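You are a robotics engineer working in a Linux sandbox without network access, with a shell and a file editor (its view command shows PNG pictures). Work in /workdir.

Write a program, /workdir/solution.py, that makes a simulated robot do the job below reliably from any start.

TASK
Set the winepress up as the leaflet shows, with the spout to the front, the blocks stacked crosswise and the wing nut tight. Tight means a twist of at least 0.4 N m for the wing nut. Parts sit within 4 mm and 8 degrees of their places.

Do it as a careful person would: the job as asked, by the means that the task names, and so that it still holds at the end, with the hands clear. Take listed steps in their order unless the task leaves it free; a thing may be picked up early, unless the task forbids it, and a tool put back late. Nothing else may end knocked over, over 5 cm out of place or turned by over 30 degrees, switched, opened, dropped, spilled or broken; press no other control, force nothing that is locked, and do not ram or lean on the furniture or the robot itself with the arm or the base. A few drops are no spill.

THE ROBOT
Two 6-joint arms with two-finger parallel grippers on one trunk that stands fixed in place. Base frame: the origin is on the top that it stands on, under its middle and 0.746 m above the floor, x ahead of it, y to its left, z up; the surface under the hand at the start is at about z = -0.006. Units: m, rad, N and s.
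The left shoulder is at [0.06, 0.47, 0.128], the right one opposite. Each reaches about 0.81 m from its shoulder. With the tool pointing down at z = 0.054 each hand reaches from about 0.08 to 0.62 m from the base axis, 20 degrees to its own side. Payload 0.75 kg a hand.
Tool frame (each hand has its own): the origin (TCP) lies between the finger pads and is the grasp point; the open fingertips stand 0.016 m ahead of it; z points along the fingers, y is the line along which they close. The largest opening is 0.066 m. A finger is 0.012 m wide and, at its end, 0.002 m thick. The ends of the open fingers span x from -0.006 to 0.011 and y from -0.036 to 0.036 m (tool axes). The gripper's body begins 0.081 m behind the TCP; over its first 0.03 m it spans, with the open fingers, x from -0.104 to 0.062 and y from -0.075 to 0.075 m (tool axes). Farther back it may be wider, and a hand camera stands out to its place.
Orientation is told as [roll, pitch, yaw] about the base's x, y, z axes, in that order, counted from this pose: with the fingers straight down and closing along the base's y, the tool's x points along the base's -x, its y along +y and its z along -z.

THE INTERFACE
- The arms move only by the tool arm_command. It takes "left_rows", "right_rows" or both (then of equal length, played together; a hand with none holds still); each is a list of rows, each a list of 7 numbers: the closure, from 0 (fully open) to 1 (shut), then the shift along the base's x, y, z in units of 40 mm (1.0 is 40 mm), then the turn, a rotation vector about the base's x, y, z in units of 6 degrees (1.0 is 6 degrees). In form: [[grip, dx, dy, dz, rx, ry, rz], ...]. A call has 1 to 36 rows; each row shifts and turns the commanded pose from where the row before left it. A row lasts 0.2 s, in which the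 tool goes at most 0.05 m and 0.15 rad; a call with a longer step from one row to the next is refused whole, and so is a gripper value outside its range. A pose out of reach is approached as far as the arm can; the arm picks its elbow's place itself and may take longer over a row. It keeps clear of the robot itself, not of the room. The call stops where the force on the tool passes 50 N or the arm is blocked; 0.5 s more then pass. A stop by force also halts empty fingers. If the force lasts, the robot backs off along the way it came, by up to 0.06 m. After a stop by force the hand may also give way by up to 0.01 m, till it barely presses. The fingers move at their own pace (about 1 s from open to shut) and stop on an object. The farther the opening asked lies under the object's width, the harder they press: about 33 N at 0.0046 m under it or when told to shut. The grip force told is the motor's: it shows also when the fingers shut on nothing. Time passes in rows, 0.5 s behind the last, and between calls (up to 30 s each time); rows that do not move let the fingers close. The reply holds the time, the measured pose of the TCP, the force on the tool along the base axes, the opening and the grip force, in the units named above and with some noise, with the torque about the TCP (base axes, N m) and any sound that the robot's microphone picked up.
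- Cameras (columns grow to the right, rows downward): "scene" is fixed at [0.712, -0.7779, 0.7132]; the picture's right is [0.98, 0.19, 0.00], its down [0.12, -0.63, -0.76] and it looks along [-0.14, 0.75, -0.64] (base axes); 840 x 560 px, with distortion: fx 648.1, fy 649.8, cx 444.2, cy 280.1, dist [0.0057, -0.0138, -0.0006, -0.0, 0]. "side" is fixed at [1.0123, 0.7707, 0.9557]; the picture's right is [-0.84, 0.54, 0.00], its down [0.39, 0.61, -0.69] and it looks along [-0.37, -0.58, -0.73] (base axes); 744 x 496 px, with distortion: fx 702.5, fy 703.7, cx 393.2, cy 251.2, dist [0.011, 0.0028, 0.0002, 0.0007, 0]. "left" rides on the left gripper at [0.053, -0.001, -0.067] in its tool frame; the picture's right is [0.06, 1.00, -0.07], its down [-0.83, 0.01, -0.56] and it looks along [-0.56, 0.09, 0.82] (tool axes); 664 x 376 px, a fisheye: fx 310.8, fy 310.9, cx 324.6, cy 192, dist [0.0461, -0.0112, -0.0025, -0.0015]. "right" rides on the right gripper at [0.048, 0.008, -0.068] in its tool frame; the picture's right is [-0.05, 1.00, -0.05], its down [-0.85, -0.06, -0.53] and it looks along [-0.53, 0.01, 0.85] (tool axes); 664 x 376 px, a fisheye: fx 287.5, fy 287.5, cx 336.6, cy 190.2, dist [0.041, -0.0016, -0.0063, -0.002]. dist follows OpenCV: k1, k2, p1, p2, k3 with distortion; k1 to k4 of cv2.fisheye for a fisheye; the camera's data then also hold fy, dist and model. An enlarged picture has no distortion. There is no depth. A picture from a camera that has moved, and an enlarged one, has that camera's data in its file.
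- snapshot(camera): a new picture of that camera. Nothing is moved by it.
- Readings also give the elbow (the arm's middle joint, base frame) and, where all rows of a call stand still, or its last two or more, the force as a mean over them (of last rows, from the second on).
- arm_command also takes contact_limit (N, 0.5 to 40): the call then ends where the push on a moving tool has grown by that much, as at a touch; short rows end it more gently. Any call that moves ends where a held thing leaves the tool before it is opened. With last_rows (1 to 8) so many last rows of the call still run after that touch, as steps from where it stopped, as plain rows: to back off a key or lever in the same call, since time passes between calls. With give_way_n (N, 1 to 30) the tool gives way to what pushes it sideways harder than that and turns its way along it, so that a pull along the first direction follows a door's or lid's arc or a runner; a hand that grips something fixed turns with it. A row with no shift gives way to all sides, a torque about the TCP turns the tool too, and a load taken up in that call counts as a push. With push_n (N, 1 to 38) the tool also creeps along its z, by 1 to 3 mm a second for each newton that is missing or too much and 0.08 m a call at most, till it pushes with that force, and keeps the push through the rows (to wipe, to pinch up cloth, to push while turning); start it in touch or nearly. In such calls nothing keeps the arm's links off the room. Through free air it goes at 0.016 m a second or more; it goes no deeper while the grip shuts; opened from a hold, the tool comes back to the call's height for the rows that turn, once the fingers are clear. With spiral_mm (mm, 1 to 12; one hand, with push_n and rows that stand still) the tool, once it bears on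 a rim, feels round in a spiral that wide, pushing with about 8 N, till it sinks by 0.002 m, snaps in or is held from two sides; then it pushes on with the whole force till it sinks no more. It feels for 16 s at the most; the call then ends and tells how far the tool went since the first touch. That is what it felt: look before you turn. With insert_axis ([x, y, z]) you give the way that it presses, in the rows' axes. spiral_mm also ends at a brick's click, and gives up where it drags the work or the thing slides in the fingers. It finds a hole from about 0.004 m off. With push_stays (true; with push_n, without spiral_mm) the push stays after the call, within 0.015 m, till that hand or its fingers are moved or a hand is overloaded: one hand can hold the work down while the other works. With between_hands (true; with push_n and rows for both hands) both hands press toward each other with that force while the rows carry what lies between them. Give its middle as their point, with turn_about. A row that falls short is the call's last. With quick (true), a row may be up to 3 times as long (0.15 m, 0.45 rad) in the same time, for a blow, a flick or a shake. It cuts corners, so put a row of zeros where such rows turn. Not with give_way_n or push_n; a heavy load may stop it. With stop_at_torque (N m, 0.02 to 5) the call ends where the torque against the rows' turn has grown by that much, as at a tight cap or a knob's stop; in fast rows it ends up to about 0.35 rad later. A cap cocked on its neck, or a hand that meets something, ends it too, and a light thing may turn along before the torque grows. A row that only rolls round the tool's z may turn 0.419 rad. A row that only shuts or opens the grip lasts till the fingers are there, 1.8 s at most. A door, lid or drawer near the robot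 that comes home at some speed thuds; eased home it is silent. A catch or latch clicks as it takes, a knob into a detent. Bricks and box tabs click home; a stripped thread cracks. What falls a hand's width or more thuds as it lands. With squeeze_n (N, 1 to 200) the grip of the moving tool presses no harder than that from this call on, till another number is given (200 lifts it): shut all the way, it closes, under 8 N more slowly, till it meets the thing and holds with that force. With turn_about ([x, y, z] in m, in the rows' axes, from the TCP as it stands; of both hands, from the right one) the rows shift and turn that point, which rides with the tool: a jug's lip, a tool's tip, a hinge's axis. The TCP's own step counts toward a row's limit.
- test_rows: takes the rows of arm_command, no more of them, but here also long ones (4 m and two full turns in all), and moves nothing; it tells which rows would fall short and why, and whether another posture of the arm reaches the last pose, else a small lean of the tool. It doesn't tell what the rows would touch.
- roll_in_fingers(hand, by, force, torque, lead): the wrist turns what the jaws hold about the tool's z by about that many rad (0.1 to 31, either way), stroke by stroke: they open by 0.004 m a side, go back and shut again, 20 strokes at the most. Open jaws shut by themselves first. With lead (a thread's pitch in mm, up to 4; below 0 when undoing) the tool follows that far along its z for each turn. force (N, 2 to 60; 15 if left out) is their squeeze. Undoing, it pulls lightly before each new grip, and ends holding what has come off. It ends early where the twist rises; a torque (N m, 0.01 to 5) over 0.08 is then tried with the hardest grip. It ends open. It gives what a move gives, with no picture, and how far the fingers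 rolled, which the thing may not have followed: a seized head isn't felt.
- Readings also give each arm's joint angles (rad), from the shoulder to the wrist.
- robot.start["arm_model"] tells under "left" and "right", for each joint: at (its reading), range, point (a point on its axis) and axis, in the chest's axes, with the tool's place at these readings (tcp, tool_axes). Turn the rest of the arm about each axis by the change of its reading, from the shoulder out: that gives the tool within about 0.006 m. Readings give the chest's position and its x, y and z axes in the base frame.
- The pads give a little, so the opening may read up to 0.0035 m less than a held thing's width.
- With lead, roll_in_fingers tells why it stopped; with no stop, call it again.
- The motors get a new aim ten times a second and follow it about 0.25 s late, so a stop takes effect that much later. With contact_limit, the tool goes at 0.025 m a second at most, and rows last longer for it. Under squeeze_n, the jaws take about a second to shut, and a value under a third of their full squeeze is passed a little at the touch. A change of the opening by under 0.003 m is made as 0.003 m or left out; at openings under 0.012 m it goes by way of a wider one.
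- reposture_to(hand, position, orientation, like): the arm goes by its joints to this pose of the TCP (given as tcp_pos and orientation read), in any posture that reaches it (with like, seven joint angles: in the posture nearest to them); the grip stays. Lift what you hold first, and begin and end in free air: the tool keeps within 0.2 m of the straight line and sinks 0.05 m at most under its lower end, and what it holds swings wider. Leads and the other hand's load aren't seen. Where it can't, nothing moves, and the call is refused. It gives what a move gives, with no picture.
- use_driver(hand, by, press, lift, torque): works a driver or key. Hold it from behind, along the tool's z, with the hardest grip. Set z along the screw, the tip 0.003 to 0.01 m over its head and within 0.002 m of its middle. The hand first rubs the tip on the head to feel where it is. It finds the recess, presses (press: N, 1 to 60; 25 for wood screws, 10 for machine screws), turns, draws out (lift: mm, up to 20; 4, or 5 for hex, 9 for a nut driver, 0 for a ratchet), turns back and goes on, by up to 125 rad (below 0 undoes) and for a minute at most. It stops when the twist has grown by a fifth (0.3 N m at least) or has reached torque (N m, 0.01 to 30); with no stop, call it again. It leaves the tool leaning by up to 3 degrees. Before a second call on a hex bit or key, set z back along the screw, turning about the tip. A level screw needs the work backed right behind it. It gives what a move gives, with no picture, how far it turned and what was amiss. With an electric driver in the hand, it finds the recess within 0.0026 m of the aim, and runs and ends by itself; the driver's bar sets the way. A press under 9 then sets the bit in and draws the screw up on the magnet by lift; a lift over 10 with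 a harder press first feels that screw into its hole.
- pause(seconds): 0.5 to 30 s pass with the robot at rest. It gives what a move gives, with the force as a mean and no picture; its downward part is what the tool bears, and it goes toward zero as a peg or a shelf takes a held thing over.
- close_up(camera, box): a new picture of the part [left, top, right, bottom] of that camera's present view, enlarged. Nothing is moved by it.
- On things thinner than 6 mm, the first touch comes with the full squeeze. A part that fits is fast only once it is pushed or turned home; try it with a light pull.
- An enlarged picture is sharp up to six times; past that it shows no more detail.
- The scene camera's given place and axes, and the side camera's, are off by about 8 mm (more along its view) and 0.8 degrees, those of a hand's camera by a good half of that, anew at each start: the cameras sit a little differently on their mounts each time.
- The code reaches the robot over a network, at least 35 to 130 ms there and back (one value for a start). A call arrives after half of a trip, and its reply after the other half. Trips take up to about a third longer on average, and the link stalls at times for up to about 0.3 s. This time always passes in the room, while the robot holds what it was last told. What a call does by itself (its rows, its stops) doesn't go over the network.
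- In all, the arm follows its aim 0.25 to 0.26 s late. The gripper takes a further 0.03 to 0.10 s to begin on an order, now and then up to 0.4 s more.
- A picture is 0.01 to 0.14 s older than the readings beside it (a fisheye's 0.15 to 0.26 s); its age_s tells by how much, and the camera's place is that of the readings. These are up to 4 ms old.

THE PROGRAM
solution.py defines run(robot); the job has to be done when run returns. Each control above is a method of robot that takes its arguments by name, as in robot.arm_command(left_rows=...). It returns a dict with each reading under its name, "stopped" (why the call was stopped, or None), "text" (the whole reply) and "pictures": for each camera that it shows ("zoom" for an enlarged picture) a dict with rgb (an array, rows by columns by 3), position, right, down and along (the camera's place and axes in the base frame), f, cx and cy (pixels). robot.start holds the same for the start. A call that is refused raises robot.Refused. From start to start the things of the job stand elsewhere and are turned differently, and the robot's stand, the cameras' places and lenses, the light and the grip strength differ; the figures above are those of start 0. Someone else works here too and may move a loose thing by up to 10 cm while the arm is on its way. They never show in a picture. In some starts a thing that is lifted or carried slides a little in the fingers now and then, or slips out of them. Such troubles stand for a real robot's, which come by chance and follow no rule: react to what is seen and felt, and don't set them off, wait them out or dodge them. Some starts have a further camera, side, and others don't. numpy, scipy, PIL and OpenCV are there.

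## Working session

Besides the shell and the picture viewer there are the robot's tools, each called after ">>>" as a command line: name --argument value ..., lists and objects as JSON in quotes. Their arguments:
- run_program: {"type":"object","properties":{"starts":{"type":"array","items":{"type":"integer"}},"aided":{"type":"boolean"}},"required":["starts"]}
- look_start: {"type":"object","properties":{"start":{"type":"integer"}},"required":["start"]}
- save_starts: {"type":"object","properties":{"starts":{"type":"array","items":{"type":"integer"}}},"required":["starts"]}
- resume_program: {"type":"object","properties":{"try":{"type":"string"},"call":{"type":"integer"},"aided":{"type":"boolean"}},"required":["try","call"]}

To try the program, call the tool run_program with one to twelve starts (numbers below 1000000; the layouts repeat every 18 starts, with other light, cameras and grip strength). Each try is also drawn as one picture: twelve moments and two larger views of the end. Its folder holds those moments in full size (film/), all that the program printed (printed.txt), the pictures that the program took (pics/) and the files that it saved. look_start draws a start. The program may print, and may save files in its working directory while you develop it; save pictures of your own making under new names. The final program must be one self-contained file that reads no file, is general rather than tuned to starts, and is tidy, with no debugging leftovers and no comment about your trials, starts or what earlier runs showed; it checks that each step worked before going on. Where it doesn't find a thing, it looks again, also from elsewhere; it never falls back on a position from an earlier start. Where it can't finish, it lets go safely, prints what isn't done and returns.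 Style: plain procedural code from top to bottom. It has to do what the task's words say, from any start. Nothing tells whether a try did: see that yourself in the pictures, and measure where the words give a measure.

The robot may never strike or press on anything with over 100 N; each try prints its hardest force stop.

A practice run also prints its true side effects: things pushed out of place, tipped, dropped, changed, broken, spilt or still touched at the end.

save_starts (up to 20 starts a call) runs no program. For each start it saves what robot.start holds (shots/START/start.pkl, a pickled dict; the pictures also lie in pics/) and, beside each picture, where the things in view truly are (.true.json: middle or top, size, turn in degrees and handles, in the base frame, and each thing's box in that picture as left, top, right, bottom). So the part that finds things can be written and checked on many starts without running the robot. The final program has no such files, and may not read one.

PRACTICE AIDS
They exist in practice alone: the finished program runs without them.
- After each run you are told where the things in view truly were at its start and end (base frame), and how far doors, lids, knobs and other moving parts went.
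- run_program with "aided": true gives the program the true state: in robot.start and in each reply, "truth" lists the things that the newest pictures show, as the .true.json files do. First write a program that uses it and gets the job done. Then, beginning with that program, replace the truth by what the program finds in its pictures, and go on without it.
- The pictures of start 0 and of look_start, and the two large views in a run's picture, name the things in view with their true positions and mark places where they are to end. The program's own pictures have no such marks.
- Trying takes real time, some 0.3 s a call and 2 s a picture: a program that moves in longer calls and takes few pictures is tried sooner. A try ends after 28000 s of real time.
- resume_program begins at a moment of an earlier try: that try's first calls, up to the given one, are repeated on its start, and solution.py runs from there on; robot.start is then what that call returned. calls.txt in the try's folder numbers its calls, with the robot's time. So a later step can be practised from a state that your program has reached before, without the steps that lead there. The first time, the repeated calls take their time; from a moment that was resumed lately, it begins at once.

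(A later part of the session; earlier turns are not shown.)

```bash
cd /workdir && sed -i "s/; state\['belief'\]\['scene'\]=camera_pose(v)//" tmp/t1.py; python3 tmp/t1.py 0 1 2 3 4 5 > tmp/o1 & sleep 1; python3 tmp/t1.py 6 7 8 9 10 11 > tmp/o2; wait; cat tmp/o1 tmp/o2
```

```text
0 board(0.3s) 42 38 | leaflet(0.3s) 78 78 78 | stand(0.5s) 35* 19 19 | basket(0.5s) 38* 28 27 | pan(1.2s) 45* 30* 21 | plate(0.1s) 33* 28 25* | nut(0.9s) 34 30* 23 | moon(1.2s) 41* 38* 33 33 | block(0.6s) 56* 53* 53* 52* 51* 48*
1 board(0.4s) 39 32 | leaflet(0.4s) 65 64 64 | stand(0.5s) 31 23 18* | basket(0.5s) 48* 23 19 | pan(1.1s) 35 25 21 | plate(0.1s) 43* 32 23 | nut(0.8s) 36 26 22 | moon(1.2s) 36 33 33 32 | block(0.5s) 55* 55* 53* 51* 51* 47
2 board(0.3s) 40 34 | leaflet(0.3s) 75 74 | stand(0.4s) 27 21 19 | basket(0.5s) 32* 24 20 | pan(1.1s) 29* 20 19 | plate(0.1s) 33* 22* 19 | nut(0.8s) 20 20 19 | moon(1.2s) 32 31 30 30 | block(0.5s) 56* 56* 53 53 51* 50*
3 board(0.3s) 47 36 | leaflet(0.3s) 80 79 | stand(0.5s) 30* 28 19 | basket(0.5s) 50* 22 22 | pan(1.1s) 47* 21 20 | plate(0.1s) 42* 34 22 | nut(0.8s) 37 33* 21 | moon(1.1s) 42 41 38* 38 | block(0.5s) 64* 60* 59* 57* 54* 54*
4 board(0.3s) 36 34 | leaflet(0.3s) 68 68 | stand(0.4s) 34* 26 16 | basket(0.4s) 49* 21 20 | pan(1.1s) 37* 22 21 | plate(0.1s) 43* 33 20 | nut(0.9s) 31 25* 23 | moon(1.2s) 42* 35 35 34 | block(0.5s) 56* 55* 54* 53* 45 43
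5 board(0.3s) 37 33 | leaflet(0.3s) 76 76 | stand(0.5s) 35* 23 21 | basket(0.5s) 45* 26 24 | pan(1.1s) 56* 42* 23 | plate(0.1s) 47* 38 22 | nut(0.9s) 37* 37 25 | moon(1.2s) 47* 43 41 40 | block(0.5s) 65* 64* 62* 61* 57* 54*
6 board(0.3s) 36 31 | leaflet(0.4s) 79 79 72 | stand(0.5s) 29* 28 15 | basket(0.5s) 49* 20 19 | pan(1.2s) 35* 26* 23 | plate(0.1s) 41* 35 24 | nut(1.0s) 36 29 22 | moon(1.3s) 39* 36 36 33 | block(0.6s) 61* 59* 58* 56* 50 49
7 board(0.4s) 44 34 | leaflet(0.3s) 74 74 74 | stand(0.5s) 32* 24 16 | basket(0.5s) 43* 23 21 | pan(1.1s) 52* 36* 20 | plate(0.1s) 24 19 18 | nut(0.8s) 40* 34 22* | moon(1.2s) 39* 38* 35 33 | block(0.5s) 58* 57* 55* 55 55 55
8 board(0.3s) 33 29 | leaflet(0.3s) 73 70 | stand(0.4s) 34* 27 20 | basket(0.5s) 47* 21 21 | pan(1.1s) 41* 26 23 | plate(0.1s) 48* 34 31 | nut(0.8s) 36 29 27 | moon(1.2s) 41* 40 39* 36 | block(0.5s) 63* 62* 61* 59* 54* 52*
9 board(0.3s) 39 32 | leaflet(0.3s) 76 76 75 | stand(0.5s) 35* 25 17 | basket(0.5s) 44* 25 23 | pan(1.1s) 51* 39* 21 | plate(0.1s) 45* 36 23 | nut(0.8s) 38* 36 23 | moon(1.2s) 41* 40* 38 36 | block(0.5s) 61* 60* 59* 58* 57* 54
10 board(0.3s) 37* 33 33 | leaflet(0.3s) 61 59 | stand(0.4s) 36* 22 19 | basket(0.5s) 46* 24 23 | pan(1.1s) 47* 31 22 | plate(0.1s) 46* 31 22 | nut(0.8s) 33* 30 25 | moon(1.2s) 40 40* 34 33 | block(0.5s) 59* 56* 54* 54* 47 46
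11 board(0.3s) 32 29 | leaflet(0.3s) 78 78 | stand(0.5s) 39* 22 17 | basket(0.5s) 42* 23 23 | pan(1.1s) 52* 39* 20 | plate(0.1s) 46* 35 23 | nut(0.9s) 36 35* 23 | moon(1.2s) 44* 42 40* 36 | block(0.5s) 61* 58* 58* 56* 56* 54*
```

```bash
cd /workdir && sed -n '1,8p' tmp/t1.py > dev/det.py && python3 - <<'E'
exec(open('dev/det.py').read())
ims=[]
for n in range(12):
    V,T,s=load(f'021_start{n}',[9]); v=V[0]
    ims.append(v['rgb'][...,::-1])
sheet(ims,4,w=420)
E
```

```text
(no output)
```

View /workdir/tmp/a.png

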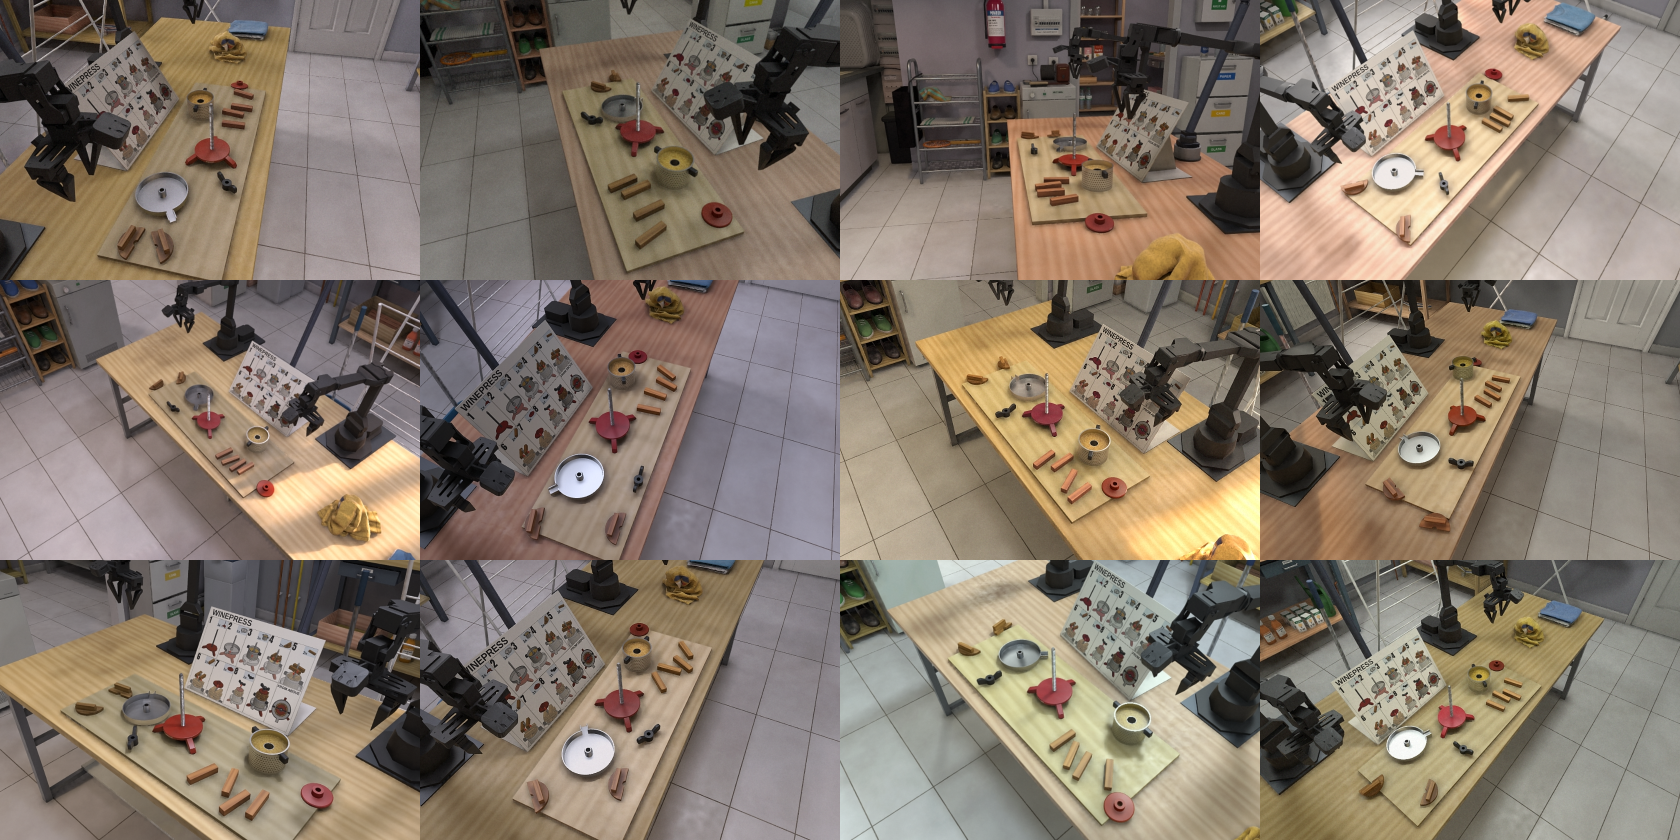

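```bash
cd /workdir && cat > tmp/t2.py <<'E'
exec(open('dev/det.py').read())
def sheet_candidates(view,name,area,stride,yaws):
    model=SHAPES[name]; front=np.flatnonzero(np.maximum(model['face_a'][:,2],model['face_b'][:,2])>0.3); front=front[::len(front)//48]
    pts,al=model['points'][front],model['along'][front]
    back=inverse(place(eye(view['camera'])))
    grid=np.array([(x,y,-0.004) for x in np.arange(*area[0],stride) for y in np.arange(*area[1],stride)])
    D=view['directions']; field=cv2.GaussianBlur(D,(0,0),2)-cv2.GaussianBlur(D,(0,0),8)
    out=[]
    for a in yaws:
        P=frame(grid)@about(Z,a*DEG); B=(back@P)
        px,nm=edge_pixels(view,apply(B,pts),al@B[0,:3,:3].T)
        sc=(sample(field,px)*doubled(nm)).sum(2).mean(1)
        for i in np.argsort(-sc)[:5]: out.append((sc[i],P[i]))
    return sorted(out,key=lambda a:-a[0])
for n in sys.argv[1:]:
    V,T,s=load('021_start'+n,[9]); v=V[0]
    for k in THINGS: state['belief'].pop(k,None)
    v0=prepared(state['lenses']['scene'],'scene'); v0['reply']=state['robot'].start
    for v in (v0,v):
        note(v['reply'])
        t=time.time(); C=sheet_candidates(v,'leaflet',[(.05,.4),(-.35,.35)],.008,np.arange(60,121,2.)); t=time.time()-t
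        o=[]; used=[]
        for c,p in C:
            if any(norm(difference(p,u)*[1,1,1,.2,.2,.2])<.025 for u in used): continue
            used.append(p); B,Dd=dict(state['belief']),state['doubt'].copy(); assume('leaflet',p,[.008,.008,.004,.001,.001,.03])
            m=fit(v,['leaflet'],0).get('leaflet',0); d=difference(place('leaflet'),T['leaflet'][0]); state['belief'],state['doubt']=B,Dd
            o.append(f"{c*100:.0f}/{m*100:.0f}{'*'*int(norm(d[:2])<.04 and abs(d[5])<.06)}")
            if len(o)==5: break
        print(n,f'{t:.1f}s',*o,flush=True)
E
python3 tmp/t2.py 0 1 2 3 4 5 > tmp/o1 & sleep 1; python3 tmp/t2.py 6 7 8 9 10 11 > tmp/o2; wait; cat tmp/o1 tmp/o2
```

```text
0 1.0s 18/80* 14/75* 14/35 13/39 11/57
0 1.1s 19/82* 16/49 16/78* 15/50 15/49
1 1.1s 10/38 9/35 9/22 9/27 8/17
1 1.2s 10/43 9/19 9/48 8/31 8/43
6 1.1s 19/74* 14/42 12/23 11/40 10/47
6 1.0s 19/77* 12/58 12/60 10/27 10/41
7 1.1s 17/84* 16/49 14/41 13/32 12/29
7 1.0s 17/82* 15/47 13/36 13/46 12/21Traceback (most recent call last):
  File "/workdir/tmp/t2.py", line 26, in <module>
    m=fit(v,['leaflet'],0).get('leaflet',0); d=difference(place('leaflet'),T['leaflet'][0]); state['belief'],state['doubt']=B,Dd
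                                                                           ~^^^^^^^^^^^
KeyError: 'leaflet'
Traceback (most recent call last):
  File "/workdir/tmp/t2.py", line 26, in <module>
    m=fit(v,['leaflet'],0).get('leaflet',0); d=difference(place('leaflet'),T['leaflet'][0]); state['belief'],state['doubt']=B,Dd
                                                                           ~^^^^^^^^^^^
KeyError: 'leaflet'
```

```bash
cd /workdir && python3 - <<'E'
exec(open('dev/ed.py').read())
sub('''"board": (0.008, 180, 2), "leaflet": (0.008, 360, 3), "stand": (0.003, 120, 12), "basket": (0.003, 180, 12), "pan": (0.003, 360, 10),
            "plate": (0.0025, 1, 1), "nut": (0.002, 180, 10), "moon": (0.0025, 360, 10), "block": (0.0025, 180, 6)}''',
'''"stand": (120, 12), "basket": (180, 12), "pan": (360, 10), "plate": (1, 1), "block": (180, 6), "nut": (180, 10), "moon": (360, 10)}
CELL = 0.0025''')
sub("SEARCHED = np.array([[0.0, -0.7], [0.8, 0.7]])","SEARCHED = np.array([[0.15, -0.7], [0.8, 0.7]])")
sub('''    return dict(shot, camera=camera, colours=colours, across=across, down=down, grain=grain,''','''    return dict(shot, camera=camera, reply=state["reply"], across=across, down=down, grain=grain,''')
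redef('seen_from_above','''
def seen_from_above(view, height):
    """A picture's edge directions as they would lie on a level plane at this height, over the searched area."""
    y, x = np.meshgrid(*[np.arange(*SEARCHED[:, axis], CELL) for axis in (1, 0)], indexing="ij")
    points = apply(inverse(place(eye(view["camera"]))), np.dstack([x, y, np.full(x.shape, height)]))
    pixels = project(view, points)
    inside = (in_picture(view, pixels) & (points[..., 2] > 0.02)).astype(np.uint8)
    smooth = cv2.GaussianBlur(view["rgb"], (0, 0), 0.3 * CELL * view["f"] / np.median(norm(points[::9, ::9])))
    directions = prepared({"rgb": sample(smooth, pixels)}, None)["directions"] * cv2.erode(inside, np.ones((5, 5)))[..., None]
    return cv2.GaussianBlur(directions, (0, 0), 0.7) - 0.7 * cv2.GaussianBlur(directions, (0, 0), 5)
''')
redef('candidates','''
def candidates(view, name):
    """The upright poses at which the top edges of a thing agree best with a picture, with their scores."""
    note(view["reply"])
    model, ground = SHAPES[kind(name)], place("stand")[2, 3] if known(["stand"]) else 0.006
    on_top = model["sharp"] & (np.abs(model["along"][:, 2]) < 0.7) & (np.maximum(model["face_a"][:, 2], model["face_b"][:, 2]) > 0.7)
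    points, along = model["points"][on_top] * factors(name), model["along"][on_top]
    layers, reach = np.round(points[:, 2] / 0.008), int(norm(points[:, :2]).max() / CELL) + 2
    fields = {layer: cv2.split(seen_from_above(view, ground + points[layers == layer, 2].mean())) for layer in np.unique(layers)}
    turns, scores = about(Z, np.arange(0, *SEARCHES[kind(name)]) * DEG), []
    for turned in turns:
        cells = np.round(apply(turned, points)[:, 1::-1] / CELL).astype(int) + reach
        wanted, score = doubled(unit(np.cross(apply(turned, along), Z))) / len(points), 0
        for layer, channels in fields.items():
            template = np.zeros((2 * reach + 1, 2 * reach + 1, 2), np.float32)
            np.add.at(template, tuple(cells[layers == layer].T), wanted[layers == layer])
            score += sum(cv2.filter2D(field, -1, part, borderType=cv2.BORDER_CONSTANT) for field, part in zip(channels, cv2.split(template)))
        scores.append(score)
    best = np.max(scores, 0)
    peaks = np.nonzero((best == cv2.dilate(best, np.ones((5, 5)))) & (best > 0.08))
    poses = frame(np.c_[SEARCHED[0] + CELL * np.c_[peaks[::-1]], np.full(len(peaks[0]), ground)]) @ turns[np.argmax(scores, 0)[peaks]]
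    probes = apply(inverse(place(eye(view["camera"]))) @ poses, skin(name)[:12])
    in_sight = hidden(probes.reshape(-1, 3), screens(view["camera"])).reshape(-1, 12).mean(1) < 0.4
    return [(score, pose, view) for score, pose in zip(best[peaks][in_sight], poses[in_sight])]


def overlaps(name, pose, others):
    """Whether a thing at this pose would cover some of the same ground as these (name, pose) pairs."""
    taken = cKDTree(np.concatenate([apply(at, skin(thing))[:, :2] for thing, at in others] or [np.zeros((0, 2))]))
    return np.isfinite(taken.query(apply(pose, skin(name)[:100])[:, :2], distance_upper_bound=0.0015)[0]).mean()


def suppose(name, pose, views):
    """Starts a thing at a pose and fits it to these pictures, the first one first. Gives how well it matches on average."""
    assume(name, pose, [0.012, 0.012, 0.006, 0.002, 0.002, 0.1] if name == "stand" else np.zeros(6))
    if name != "stand":
        tied = np.eye(len(state["doubt"]))
        tied[entry(name)] = np.linalg.solve(influence(name)[:, entry(name)], influence("stand"))
        state["doubt"] = tied @ state["doubt"] @ tied.T
        loosen([name], [0.006, 0.006, 0.005, 0.1, 0.1, 0.1], middle_of(name))
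    matches = []
    for view in views:
        note(view["reply"])
        matches += fit(view, [name]).values()
        if np.mean(matches or [0]) < GOOD_MATCH:
            return 0.0
    return np.mean(matches)


def discover(what, views):
    """Finds the missing things of a kind in these pictures."""
    missing = [name for name in THINGS if kind(name) == what and not known([name])]
    ranked = sorted((found for view in views for name in missing[:1] for found in candidates(view, name)), key=lambda found: -found[0])
    for name in missing:
        before, others, tried = (state["belief"], state["doubt"]), [(thing, place(thing)) for thing in known(THINGS[2:])], []
        for score, pose, view in [found for found in ranked[:80] if overlaps(name, found[1], others) < 0.15][:8]:
            state.update(belief=dict(before[0]), doubt=before[1].copy())
            match = suppose(name, pose, [view] + [further for further in views if further is not view])
            tried.append((match * (overlaps(name, place(name), others) < 0.1), state["belief"], state["doubt"]))
            TRIED.append((name,score,match,place(name)))
        match, belief, doubt = max(tried + [(SURE_MATCH, *before)], key=lambda result: result[0])
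        state.update(belief=belief, doubt=doubt)
''')
E
cat > dev/det.py <<'E'
exec(open('/workdir/dev/off.py').read())
cv2.setNumThreads(1)
def load(run,calls):
    V=[]; seen=[]
    for c in calls:
        v=restore(run,c); V.append(v)
        seen+=[t for t in state['truth']+state['robot'].start['truth'] if not any(norm(np.subtract(t['centre'],u['centre']))<.004 for u in seen)]
    u=[]
    for t in seen:
        if not any(norm(np.subtract(t['centre'],w['centre']))<.004 for w in u): u.append(t)
    begin(state['robot'])
    return V,*true_poses(u)
def miss(k,p,T):
    mid=skin(k).mean(0); ms=[m for m in T if kind(m)==kind(k)]
    if not ms: return np.full(4,999.),0
    m=min(ms,key=lambda m:norm(apply(p,mid)-apply(T[m][0],mid)))
    per={'board':180,'leaflet':360}.get(k) or SEARCHES[kind(k)][0]
    return np.r_[(apply(p,mid)-apply(T[m][0],mid))*1e3,wrapped(heading(p)-heading(T[m][0]),per*DEG)/DEG],T[m][1]
E
cat > tmp/t3.py <<'E'
exec(open('dev/det.py').read())
for n in sys.argv[1:]:
    V,T,s=load('021_start'+n,[2,4,6,8,9,10,11,12]); TRIED=[]; t=time.time()
    for k in SEARCHES: discover(k,V[5:])
    o={}
    for name,sc,m,p in TRIED:
        d=miss(name,p,T)[0]; o.setdefault(name,[]).append(f"{sc*100:.0f}/{m*100:.0f}{'*'*int(norm(d[:2])<50 and abs(d[3])<8)}")
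    print(n,f'{time.time()-t:.0f}s',' | '.join(k[:2]+' '+' '.join([x for x in v if not x.endswith('/0')][:4]) for k,v in o.items() if k not in('block 1','block 2','block 3')),flush=True)
E
export OMP_NUM_THREADS=1 OPENBLAS_NUM_THREADS=1; python3 tmp/t3.py 0 1 2 3 4 5 > tmp/o1 & sleep 1; python3 tmp/t3.py 6 7 8 9 10 11 > tmp/o2; wait; cat tmp/o1 tmp/o2
```

```text
0 36s st 24/68 22/83* | ba 34/65* 34/65* 17/60* 17/59* | pa 34/70* 28/64 20/67* 15/58 | pl 28/72* 28/72* 20/72* | bl 52/81* 52/81* 42/85* 41/85* | nu 24/74* 24/74* | mo 34/77* 27/67* 27/68* | mo 27/67* 27/68*
1 35s st 26/70* 25/70* 14/71* 13/70* | ba 33/60 32/61 18/61 18/63 | pa 32/54* 32/53* 18/38 18/38 | pl 36/74* 14/36 | bl 42/80* 42/80* 32/78* 32/78* | nu 17/67* 16/67* | mo 29/74* 29/74* 25/44* 24/71* | mo 25/44*
2 35s st 20/50 20/49 19/51 | ba 32/72* 30/72* 29/71* 22/34 | pa 34/55* 32/55* 29/55* | pl 24/72* 21/74* 17/67* 14/41 | bl 50/89* 48/89* 44/89* 39/41 | nu 18/66* 17/67* 17/67* 13/39 | mo 25/77* 23/72* 23/72* 22/72* | mo 
3 33s st 23/79* 20/78* 17/60 14/58 | ba 36/75* 35/63 19/58 19/58 | pa 38/67* 29/64* 26/46* 15/35* | pl 34/68* 13/63* | bl 44/84* 44/84* 43/88* 43/87* | nu 25/73* 25/72* | mo 32/80* 30/74* 25/74* 22/34 | mo 30/74* 25/74* 22/34
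4 34s st 28/57 28/77* 17/78* | ba 39/74* 39/73* | pa 32/47* 32/51* 14/33 13/37 | pl 32/68* 15/66* | bl 43/84 33/38 30/43 29/42 | nu 21/74* 21/74* 12/74* | mo 32/71* 32/71* 28/70* 26/69* | mo 28/70* 26/69*
5 33s st 30/79* 19/79* 12/40 | ba 35/65 19/58 | pa 36/67* 34/65* 25/58* 18/63* | pl 38/70* | bl 45/87* 35/44 34/51 32/52 | nu 25/75* 25/75* | mo 35/79* 28/34 28/78* 28/34 | mo 28/78* 28/34 22/35 22/35
6 36s st 24/77* 23/78* 22/60 | ba 36/75* 35/76* 19/62 19/62 | pa 33/67* 32/63 22/35* 22/54* | pl 35/79* | bl 47/74* 38/56 37/55 37/54 | nu 19/74* 19/74* 19/74* 12/73* | mo 30/78* 30/78* 27/77* 27/77* | mo 25/67* 24/63*
7 35s st 28/64 27/63 14/64 | ba 37/74* 26/75* 14/71* 14/71* | pa 38/73* 36/74* 26/54* 18/63 | pl  | bl 42/51 42/51 41/83* 41/83* | nu 26/78* 18/79* | mo 31/81* 22/41 21/44* | mo 22/43 21/46*
8 33s st 29/79* 29/79* 15/79* | ba 35/74* 35/73* 18/55 18/57 | pa 36/58 36/62* 20/33 | pl 40/83* | bl 48/88* 48/88* 41/88* 41/88* | nu 22/71* 22/71* | mo 32/80* 32/80* 31/84* 26/83* | mo 32/80* 32/80* 20/34 20/35
9 32s st 30/78* 20/78* 17/34 13/75* | ba 32/75* 32/75* 20/56 20/56 | pa 34/73* 25/75* 24/75* 13/65 | pl 40/69* | bl 44/86* 44/86* 41/54 40/56 | nu 26/76* 26/77* | mo 33/73* 33/80* 22/36 22/35 | mo 33/74* 22/34 21/42
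10 32s st 31/83* 31/83* | ba 34/75* 17/75* | pa 39/55* 39/52* 22/44 22/43 | pl 19/72* | bl 44/84* 30/49 30/43 29/39 | nu 21/76* 20/77* 16/40 | mo 30/63* 30/66* 30/76* 30/76* | mo 22/67* 22/68*
11 34s st 32/80* 32/55 15/34 | ba 31/57 20/52 19/62* | pa 38/71* 38/70* 26/64 26/65* | pl 37/69* | bl 48/77* 48/77* 45/77* 45/77* | nu 26/75* 26/76* | mo 32/80* 31/51* 24/48* 22/34 | mo 31/55* 24/48*
```

```bash
cd /workdir && python3 - <<'E'
exec(open('dev/ed.py').read())
redef('overlaps','''
def overlaps(name, poses):
    """For each pose, whether a thing would cover the same ground there as one that is known."""
    taken = np.concatenate([apply(place(thing), skin(thing)) for thing in known(THINGS[2:]) if not carrier(thing)] + [np.zeros((0, 3))])
    return np.isfinite(cKDTree(taken[:, :2]).query(apply(poses, skin(name)[:100])[..., :2], distance_upper_bound=0.0015)[0]).mean(-1) > 0.15
''')
redef('discover','''
def trial(name, pose, views):
    """How well a thing would match if it started at this pose, and where it would come to lie. Nothing is learned."""
    before = {"belief": dict(state["belief"]), "doubt": state["doubt"].copy(), "reply": state["reply"]}
    result = suppose(name, pose, views), place(name)
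    state.update(before)
    return result


def best_turned(name, pose, views):
    """Of all turns of a round thing about its axis, the one at which its legs, handles or spout agree best."""
    period, stride = SEARCHES[name]
    poses, totals = pose @ about(Z, np.arange(0, period, stride / 2) * DEG), 0
    for view in views:
        note(view["reply"])
        totals += np.array([agreement(view, name, turned, 0.002) for turned in poses])
    return poses[totals.argmax()]


def discover(what, views, sure):
    """Finds those missing things of a kind that match at least this well in these pictures."""
    missing, tried = [name for name in THINGS if kind(name) == what and not known([name])], []
    ranked = sorted((found for view in views for name in missing[:1] for found in candidates(view, name)), key=lambda found: -found[0])
    for score, pose, view in ranked[:8 + 6 * len(missing)]:
        if not any(match > 0.6 and norm(difference(pose, fitted)[:2]) < 0.006 for match, fitted, _ in tried):
            in_order = sorted(views, key=lambda further: further is not view)
            match, fitted = trial(missing[0], pose, in_order)
            if match and what in ("stand", "basket", "pan"):
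                match, fitted = trial(what, best_turned(what, fitted, views), in_order)
            tried.append((match, fitted, in_order))
            TRIED.append((what,score,match,fitted))
    for match, fitted, in_order in sorted(tried, key=lambda found: -found[0]):
        if missing and match > sure and not overlaps(what, fitted):
            suppose(missing.pop(0), fitted, in_order)
''')
sub('''    in_sight = hidden(probes.reshape(-1, 3), screens(view["camera"])).reshape(-1, 12).mean(1) < 0.4
    return [(score, pose, view) for score, pose in zip(best[peaks][in_sight], poses[in_sight])]''',
'''    possible = (hidden(probes.reshape(-1, 3), screens(view["camera"])).reshape(-1, 12).mean(1) < 0.45) & ~overlaps(name, poses)
    return [(score, pose, view) for score, pose in zip(best[peaks][possible], poses[possible])]''')
sub('''    believed, state["belief"][name] = state["belief"][name], pose
    points, along, weights, _ = visible_edges(view, [name])
    state["belief"][name] = believed''','''    believed, state["belief"] = state["belief"], {**state["belief"], name: pose}
    points, along, weights, _ = visible_edges(view, [name])
    state["belief"] = believed''')
E
cat > tmp/t3.py <<'E'
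exec(open('dev/det.py').read())
def rep(T,only=None):
    o={}
    for name,sc,m,p in TRIED:
        d=miss(name,p,T)[0]; o.setdefault(name,[]).append((m,f"{m*100:.0f}{'*'*int(norm(d[:2])<50 and abs(d[3])<8)}"))
    TRIED.clear()
    return ' | '.join(k[:2]+' '+' '.join([x for m,x in sorted(v,reverse=True) if m][:{'block':6,'moon':4}.get(k,2)]) for k,v in o.items())
for n in sys.argv[1:]:
    V,T,s=load('021_start'+n,[2,4,6,8,9,10,11,12]); TRIED=[]; t=time.time()
    for hand in HANDS: fit(prepared(state['lenses'][hand],hand),fingers(hand))
    for k in SEARCHES: discover(k,V[5:],.58 if k in('block','moon') else .45)
    print(n,f'{time.time()-t:.0f}s',rep(T)); M={}
    for v in V[:4]:
        note(v['reply'])
        for k,m in learn(v).items(): M.setdefault(k,[]).append(int(m*100))
    print('   hands',' '.join(f"{k[:2]}:{max(m)}/{min(m)}" for k,m in M.items() if k in THINGS))
    for k in SEARCHES: discover(k,V[:4]+V[5:],.42)
    print('  ',f'{time.time()-t:.0f}s',rep(T),'missing',[k for k in THINGS[2:] if not known([k])],'scale %.3f/%.3f'%(scale(),s),miss('stand',place('stand'),T)[0].round(),flush=True)
    pickle.dump({k:state[k] for k in('belief','doubt','reply')},open(f'tmp/det{n}.pkl','wb'))
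E
export OMP_NUM_THREADS=1 OPENBLAS_NUM_THREADS=1; python3 tmp/t3.py 0 1 2 3 4 5 > tmp/o1 & sleep 1; python3 tmp/t3.py 6 7 8 9 10 11 > tmp/o2; wait; cat tmp/o1 tmp/o2
```

```text
0 35s st 83* 83* | ba 65* 60* | pa 69* 69* | pl 72* 72* | bl 86* 86* 86* 85* 85* 84* | nu 74* | mo 77* 68*
   hands st:66/61 pa:56/29 ba:71/60 bl:80/64 bl:79/71 bl:76/63 bl:81/46 pl:65/55 nu:64/53 mo:71/64 mo:74/67
   37s  missing [] scale 0.935/0.928 [ 5. -3. -1.  0.]
1 38s st 72* 71* | ba 72* 71* | pa 54* 53* | pl 74* 36 | bl 85* 85* 83* 83* 82* 82* | nu 67* | mo 74* 72* 72* 45*
   hands st:78/65 pa:49/45 ba:74/64 bl:79/71 bl:81/75 bl:75/67 pl:78/73 bl:83/78 mo:74/61 nu:68/68
   49s mo 55* 54* 50* missing [] scale 0.951/0.942 [ 3. -6. -1. -0.]
2 37s st 62* 46 | ba 70* 67* | pa 57* 56* | pl 72* 67* | bl 85* 83* 80* 79* 79* 62* | nu 67* 39 | mo 77* 72*
   hands st:72/70 pa:55/38 ba:70/67 bl:81/56 bl:79/51 bl:74/64 pl:73/59 bl:78/78 nu:72/54 mo:69/60
   48s mo 71* 70* 61* missing [] scale 0.944/0.951 [-1. -0.  1.  0.]
3 35s st 79* 78* | ba 75* 68* | pa 68* 63* | pl 68* 50* | bl 88* 88* 88* 87* 87* 87* | nu 73* | mo 80* 74* 33
   hands st:75/63 pa:60/45 ba:67/63 mo:74/58 bl:77/54 bl:73/58 bl:75/55 bl:78/47 pl:66/59 nu:66/50 mo:62/62
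   36s  missing [] scale 0.995/0.998 [ 4.  1.  5. -0.]
4 31s st 79* 77* | ba 74* | pa 52* 51* | pl 66* 65* | bl 87* 87* 87* 85* 84 84* | nu 74* 73* | mo 71* 70* 69* 39
   hands st:77/67 pa:55/44 ba:78/59 mo:22/19 mo:61/30 bl:73/68 bl:76/57 bl:79/61 bl:80/66 pl:67/60 nu:69/69
   32s  missing [] scale 0.970/0.974 [-2.  8.  2.  0.]
5 32s st 81* 79* | ba 65 60 | pa 72* 72* | pl 71* | bl 89* 89* 89* 89* 88* 88* | nu 75* | mo 79* 78* 37 35
   hands st:73/69 pa:53/47 ba:65/18 bl:81/68 bl:78/66 bl:79/64 bl:82/69 pl:79/68 nu:70/53 mo:73/64 mo:66/58
   33s  missing [] scale 0.972/0.970 [ 0. -0. -0. -0.]
6 38s st 78* 77* | ba 76* 76* | pa 67* 62* | pl 79* | bl 88* 88* 88* 87* 86* 86* | nu 74* 73* | mo 78* 77* 77* 66*
   hands st:79/66 pa:59/39 ba:71/62 mo:75/55 bl:78/59 bl:76/46 pl:72/71 bl:72/71 bl:77/65 nu:65/60 mo:66/58
   40s  missing [] scale 0.986/0.993 [-5. -0.  1.  0.]
7 33s st 79* | ba 75* 59 | pa 74* 71* | pl  | bl 88* 88* 87* 87* 87* 86* | nu 78* | mo 80* 46* 46 45*
   hands st:67/61 pa:62/51 ba:75/54 bl:82/79 bl:84/82 bl:79/73 bl:80/67 mo:72/65 nu:66/56
   45s pl 66* 63* | mo 48* 40 missing [] scale 0.970/0.970 [-3.  4.  0.  1.]
8 29s st 80* | ba 73* 66* | pa 64* 55* | pl 83* 38 | bl 90* 90* 90* 89* 88* 88* | nu 71* | mo 84* 81* 80* 80*
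   hands st:79/66 pa:60/38 ba:77/77 mo:76/57 bl:82/81 bl:82/64 bl:82/79 bl:83/69 pl:79/71 nu:67/62 mo:78/66
   30s  missing [] scale 0.981/0.979 [ 2. -3. -0. -0.]
9 35s st 79* 79* | ba 76* 69* | pa 75* 75* | pl 70* 68* | bl 89* 88* 88* 88* 87* 87* | nu 77* | mo 80* 74* 44 42
   hands st:79/61 pa:52/41 ba:76/74 bl:83/63 bl:81/78 bl:85/68 bl:84/64 mo:72/58 mo:74/68 nu:70/58
   36s  missing [] scale 0.980/0.970 [ 0.  2. -0.  0.]
10 33s st 83* 83* | ba 74* | pa 55* 55* | pl 72* | bl 88* 88* 88* 86* 86* 85* | nu 76* | mo 75* 66* 66* 47
   hands st:77/64 pa:56/46 ba:77/75 mo:70/46 mo:64/52 bl:80/63 bl:80/51 bl:76/40 pl:67/60 bl:83/68 nu:62/47
   34s  missing [] scale 0.973/0.984 [ 1. -2.  0.  0.]
11 31s st 81* 80* | ba 68* 65* | pa 72* 71* | pl 69* 67* | bl 86* 85* 85* 84* 84* 84* | nu 76* | mo 80* 49* 48* 41
   hands st:72/67 pa:59/38 ba:69/56 mo:70/54 bl:75/54 bl:81/59 bl:75/64 bl:71/60 pl:74/67 nu:58/46
   42s mo 62* 56* missing [] scale 0.974/0.984 [-1. -1.  4. -0.]
```

```bash
cd /workdir && python3 - <<'E'
exec(open('dev/ed.py').read())
sub('''            if match and what in ("stand", "basket", "pan"):
                match, fitted = trial(what, best_turned(what, fitted, views), in_order)''','''            if match:
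                match, fitted = trial(missing[0], best_turned(what, fitted, views) if what in ("stand", "basket", "pan") else fitted, in_order)''')
sub("loosen([name], [0.006, 0.006, 0.005, 0.1, 0.1, 0.1], middle_of(name))",'''tilt = 0.007 / norm(skin(name)[:, :2]).max()
        loosen([name], [0.008, 0.008, 0.006, tilt, tilt, 0.1], middle_of(name))''')
sub("match > 0.6 and norm(difference(pose, fitted)[:2]) < 0.006","match > 0.6 and norm(difference(pose, fitted)[:2]) < 0.008")
E
cat > tmp/t3.py <<'E'
exec(open('dev/det.py').read())
def rep(T,only=None):
    o={}
    for name,sc,m,p in TRIED:
        d=miss(name,p,T)[0]; o.setdefault(name,[]).append((m,f"{m*100:.0f}{'*'*int(norm(d[:2])<20 and abs(d[3])<8)}"))
    TRIED.clear()
    return ' | '.join(k[:2]+' '+' '.join([x for m,x in sorted(v,reverse=True) if m][:{'block':6,'moon':4}.get(k,2)]) for k,v in o.items())
for n in sys.argv[1:]:
    V,T,s=load('021_start'+n,[2,4,6,8,9,10,11,12]); TRIED=[]; t=time.time()
    for hand in HANDS: fit(prepared(state['lenses'][hand],hand),fingers(hand))
    for k in ('stand','basket','pan','block'): discover(k,V[5:],.55)
    TRIED.clear()
    for v in V[:4]:
        note(v['reply']); learn(v)
    for k in PARTS: state['belief'].pop(k,None)
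    for k in SEARCHES: discover(k,V[:4]+V[5:],.42)
    st=miss('stand',place('stand'),T)[0]
    print(n,f'{time.time()-t:.0f}s',rep(T),'missing',[k for k in THINGS[2:] if not known([k])],'s %.3f/%.3f'%(scale(),s),st.round())
    o=[]
    for k in known(PARTS):
        d,tl=miss(k,place(k),T); d=d-st; tt=np.arccos(min(1,place(k)[2,2]))/DEG
        if norm(d[:3])>5 or abs(d[3])>3 or abs(tt-tl)>3: o.append(f'{k} {d.round()} t{tt:.0f}/{tl}')
    print('    ',*o,flush=True)
    pickle.dump({k:state[k] for k in('belief','doubt','reply')},open(f'tmp/det{n}.pkl','wb'))
E
export OMP_NUM_THREADS=1 OPENBLAS_NUM_THREADS=1; python3 tmp/t3.py 0 1 2 3 4 5 > tmp/o1 & sleep 1; python3 tmp/t3.py 6 7 8 9 10 11 > tmp/o2; wait; cat tmp/o1 tmp/o2 | sed 's/  */ /g'
```

```text
Still running in the background as job /tmp/bash_jobs.1000/544c9d6c841d (pid 5391).
```

```bash
cat /tmp/bash_jobs.1000/544c9d6c841d/stdout /tmp/bash_jobs.1000/544c9d6c841d/stderr
```

```text
0 106s ba 67* 67* | pa 58* 58* | pl 65* | bl 79* 79* 79* 78* 78* 77* | nu 67* | mo 72* 70* 70* missing [] s 0.932/0.928 [ 4. -3. 0. 0.]
 
1 111s ba 71* 71* | pa 52* 52* | pl 74* | bl 81* 81* 80* 80* 79* 79* | nu 69* | mo 70* 69* 69* 57* missing [] s 0.946/0.942 [ 2. -5. 0. -0.]
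 
2 107s ba 71* 71* | pa 54* 54* | pl 69* 68* | bl 77* 77* 73* 73* 66* 56 | nu 69* 36 | mo 73* 73* 73* 73* missing [] s 0.948/0.951 [-1. -1. 0. 0.]
 
3 108s ba 69* 69* | pa 59* 59* | pl 66* 66* | bl 78* 77* 77* 76* 76* 76* | nu 65* | mo 68* 67* missing [] s 0.997/0.998 [ 4. 1. 4. -0.]
 
4 96s ba 73* | pa 52* 52* | pl 65* 65* | bl 76* 76* 76* 75* 69* 69* | nu 73* 72* | mo 66* 66* 66* 64* missing [] s 0.972/0.974 [-2. 7. 1. 0.]
 
5 121s ba 66* 65* | pa 60* 60* | pl 73* | bl 83* 82* 82* 82* 81* 81* | nu 69* 69* | mo 71* 70* 68* missing [] s 0.971/0.970 [ 0. -1. -1. -1.]
 
6 115s ba 71* 71* | pa 60* 60* | pl 74* | bl 78* 78* 78* 77* 73* 73* | nu 70* | mo 69* 69* 69* 69* missing [] s 0.994/0.993 [-5. 0. -1. 0.]
 
7 85s ba 72* 72* | pa 63* 63* | pl 66* | bl 84* 84* 82* 82* 82* 80* | nu 67* 67* | mo 73* 56* 42 missing [] s 0.970/0.970 [-4. 5. 1. 1.]
 moon 2 [ 3. 3. -4. -1.] t17/18
8 102s ba 75* 75* | pa 57* 56* | pl 78* | bl 86* 85* 85* 84* 84* 82* | nu 68* | mo 78* 78* 72* missing [] s 0.981/0.979 [ 1. -2. -1. -0.]
 
9 94s ba 76* 76* | pa 62* 62* | pl 70* | bl 83* 83* 82* 82* 82* 82* | nu 71* | mo 71* 69* 41 missing [] s 0.979/0.970 [-1. 2. 0. 0.]
 
10 112s ba 77* 76* | pa 55* 54* | pl 67* | bl 81* 80* 80* 78* 78* 71* | nu 67* 67* | mo 67* 66* 66* 66* missing [] s 0.980/0.984 [ 3. -2. -2. 0.]
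 
11 111s ba 66* 66* | pa 59* 58* | pl 71* | bl 77* 77* 77* 75* 75* 75* | nu 61* | mo 67* 66* 65* missing [] s 0.979/0.984 [-1. -1. 2. -0.]
 
```

```bash
cd /workdir && export OMP_NUM_THREADS=1 OPENBLAS_NUM_THREADS=1; (python3 -m cProfile -o tmp/prof tmp/t3.py 5 >/dev/null; python3 -c "
import pstats; pstats.Stats('tmp/prof').sort_stats('cumtime').print_stats(28)" | grep -E 'sol.py|method|\{' | awk '{print $1,$2,$4,$NF}') & sleep 2; cat > tmp/t4.py <<'E'
exec(open('dev/det.py').read())
ims=[]
for n in (0,1,2,4,7,11):
    V,T,s=load(f'021_start{n}',[2,4,6,8,9,10,11,12]); state.update(pickle.load(open(f'tmp/det{n}.pkl','rb'))); F=0
    for v in V:
        note(v['reply']); F=F+seen_from_above(v,place('stand')[2,3])
    ims.append(np.repeat(np.clip(128+F[...,0].T*80,0,255).astype(np.uint8)[...,None],3,2))
sheet(ims,3,w=560)
E
python3 tmp/t4.py; wait
```

```text
381/1 0.005 155.267 builtins.exec}
11 0.003 152.588 /workdir/dev/sol.py:1210(discover)
10446 1.797 82.906 /workdir/dev/sol.py:555(visible_edges)
24 0.023 69.462 /workdir/dev/sol.py:1200(best_turned)
8196 0.137 69.273 /workdir/dev/sol.py:664(agreement)
10500 0.835 56.197 /workdir/dev/sol.py:516(screens)
70569 0.262 46.339 /workdir/dev/sol.py:324(tool)
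847393 7.044 45.660 /workdir/dev/sol.py:29(about)
247 0.065 45.159 /workdir/dev/sol.py:1174(suppose)
966 0.073 45.077 /workdir/dev/sol.py:682(fit)
230 0.002 41.255 /workdir/dev/sol.py:1192(trial)
115817 0.299 39.427 /workdir/dev/sol.py:342(place)
3079550/3055700 0.964 38.502 builtins.sorted}
6563 0.010 37.548 /workdir/dev/sol.py:1213(<genexpr>)
54 0.266 37.538 /workdir/dev/sol.py:1143(candidates)
88436 1.644 37.085 /workdir/dev/sol.py:206(links)
2570 0.224 31.444 builtins.sum}
7710 0.017 31.220 /workdir/dev/sol.py:1158(<genexpr>)
5140 31.203 31.203 {filter2D}
76079 0.456 21.094 /workdir/dev/sol.py:268(read_joints)
76079 2.294 17.234 /workdir/dev/sol.py:215(posture)
10582 1.687 14.752 /workdir/dev/sol.py:535(hidden)
15983 0.428 14.649 /workdir/dev/sol.py:431(body)
1284 0.139 13.427 /workdir/dev/sol.py:577(linearised)
```

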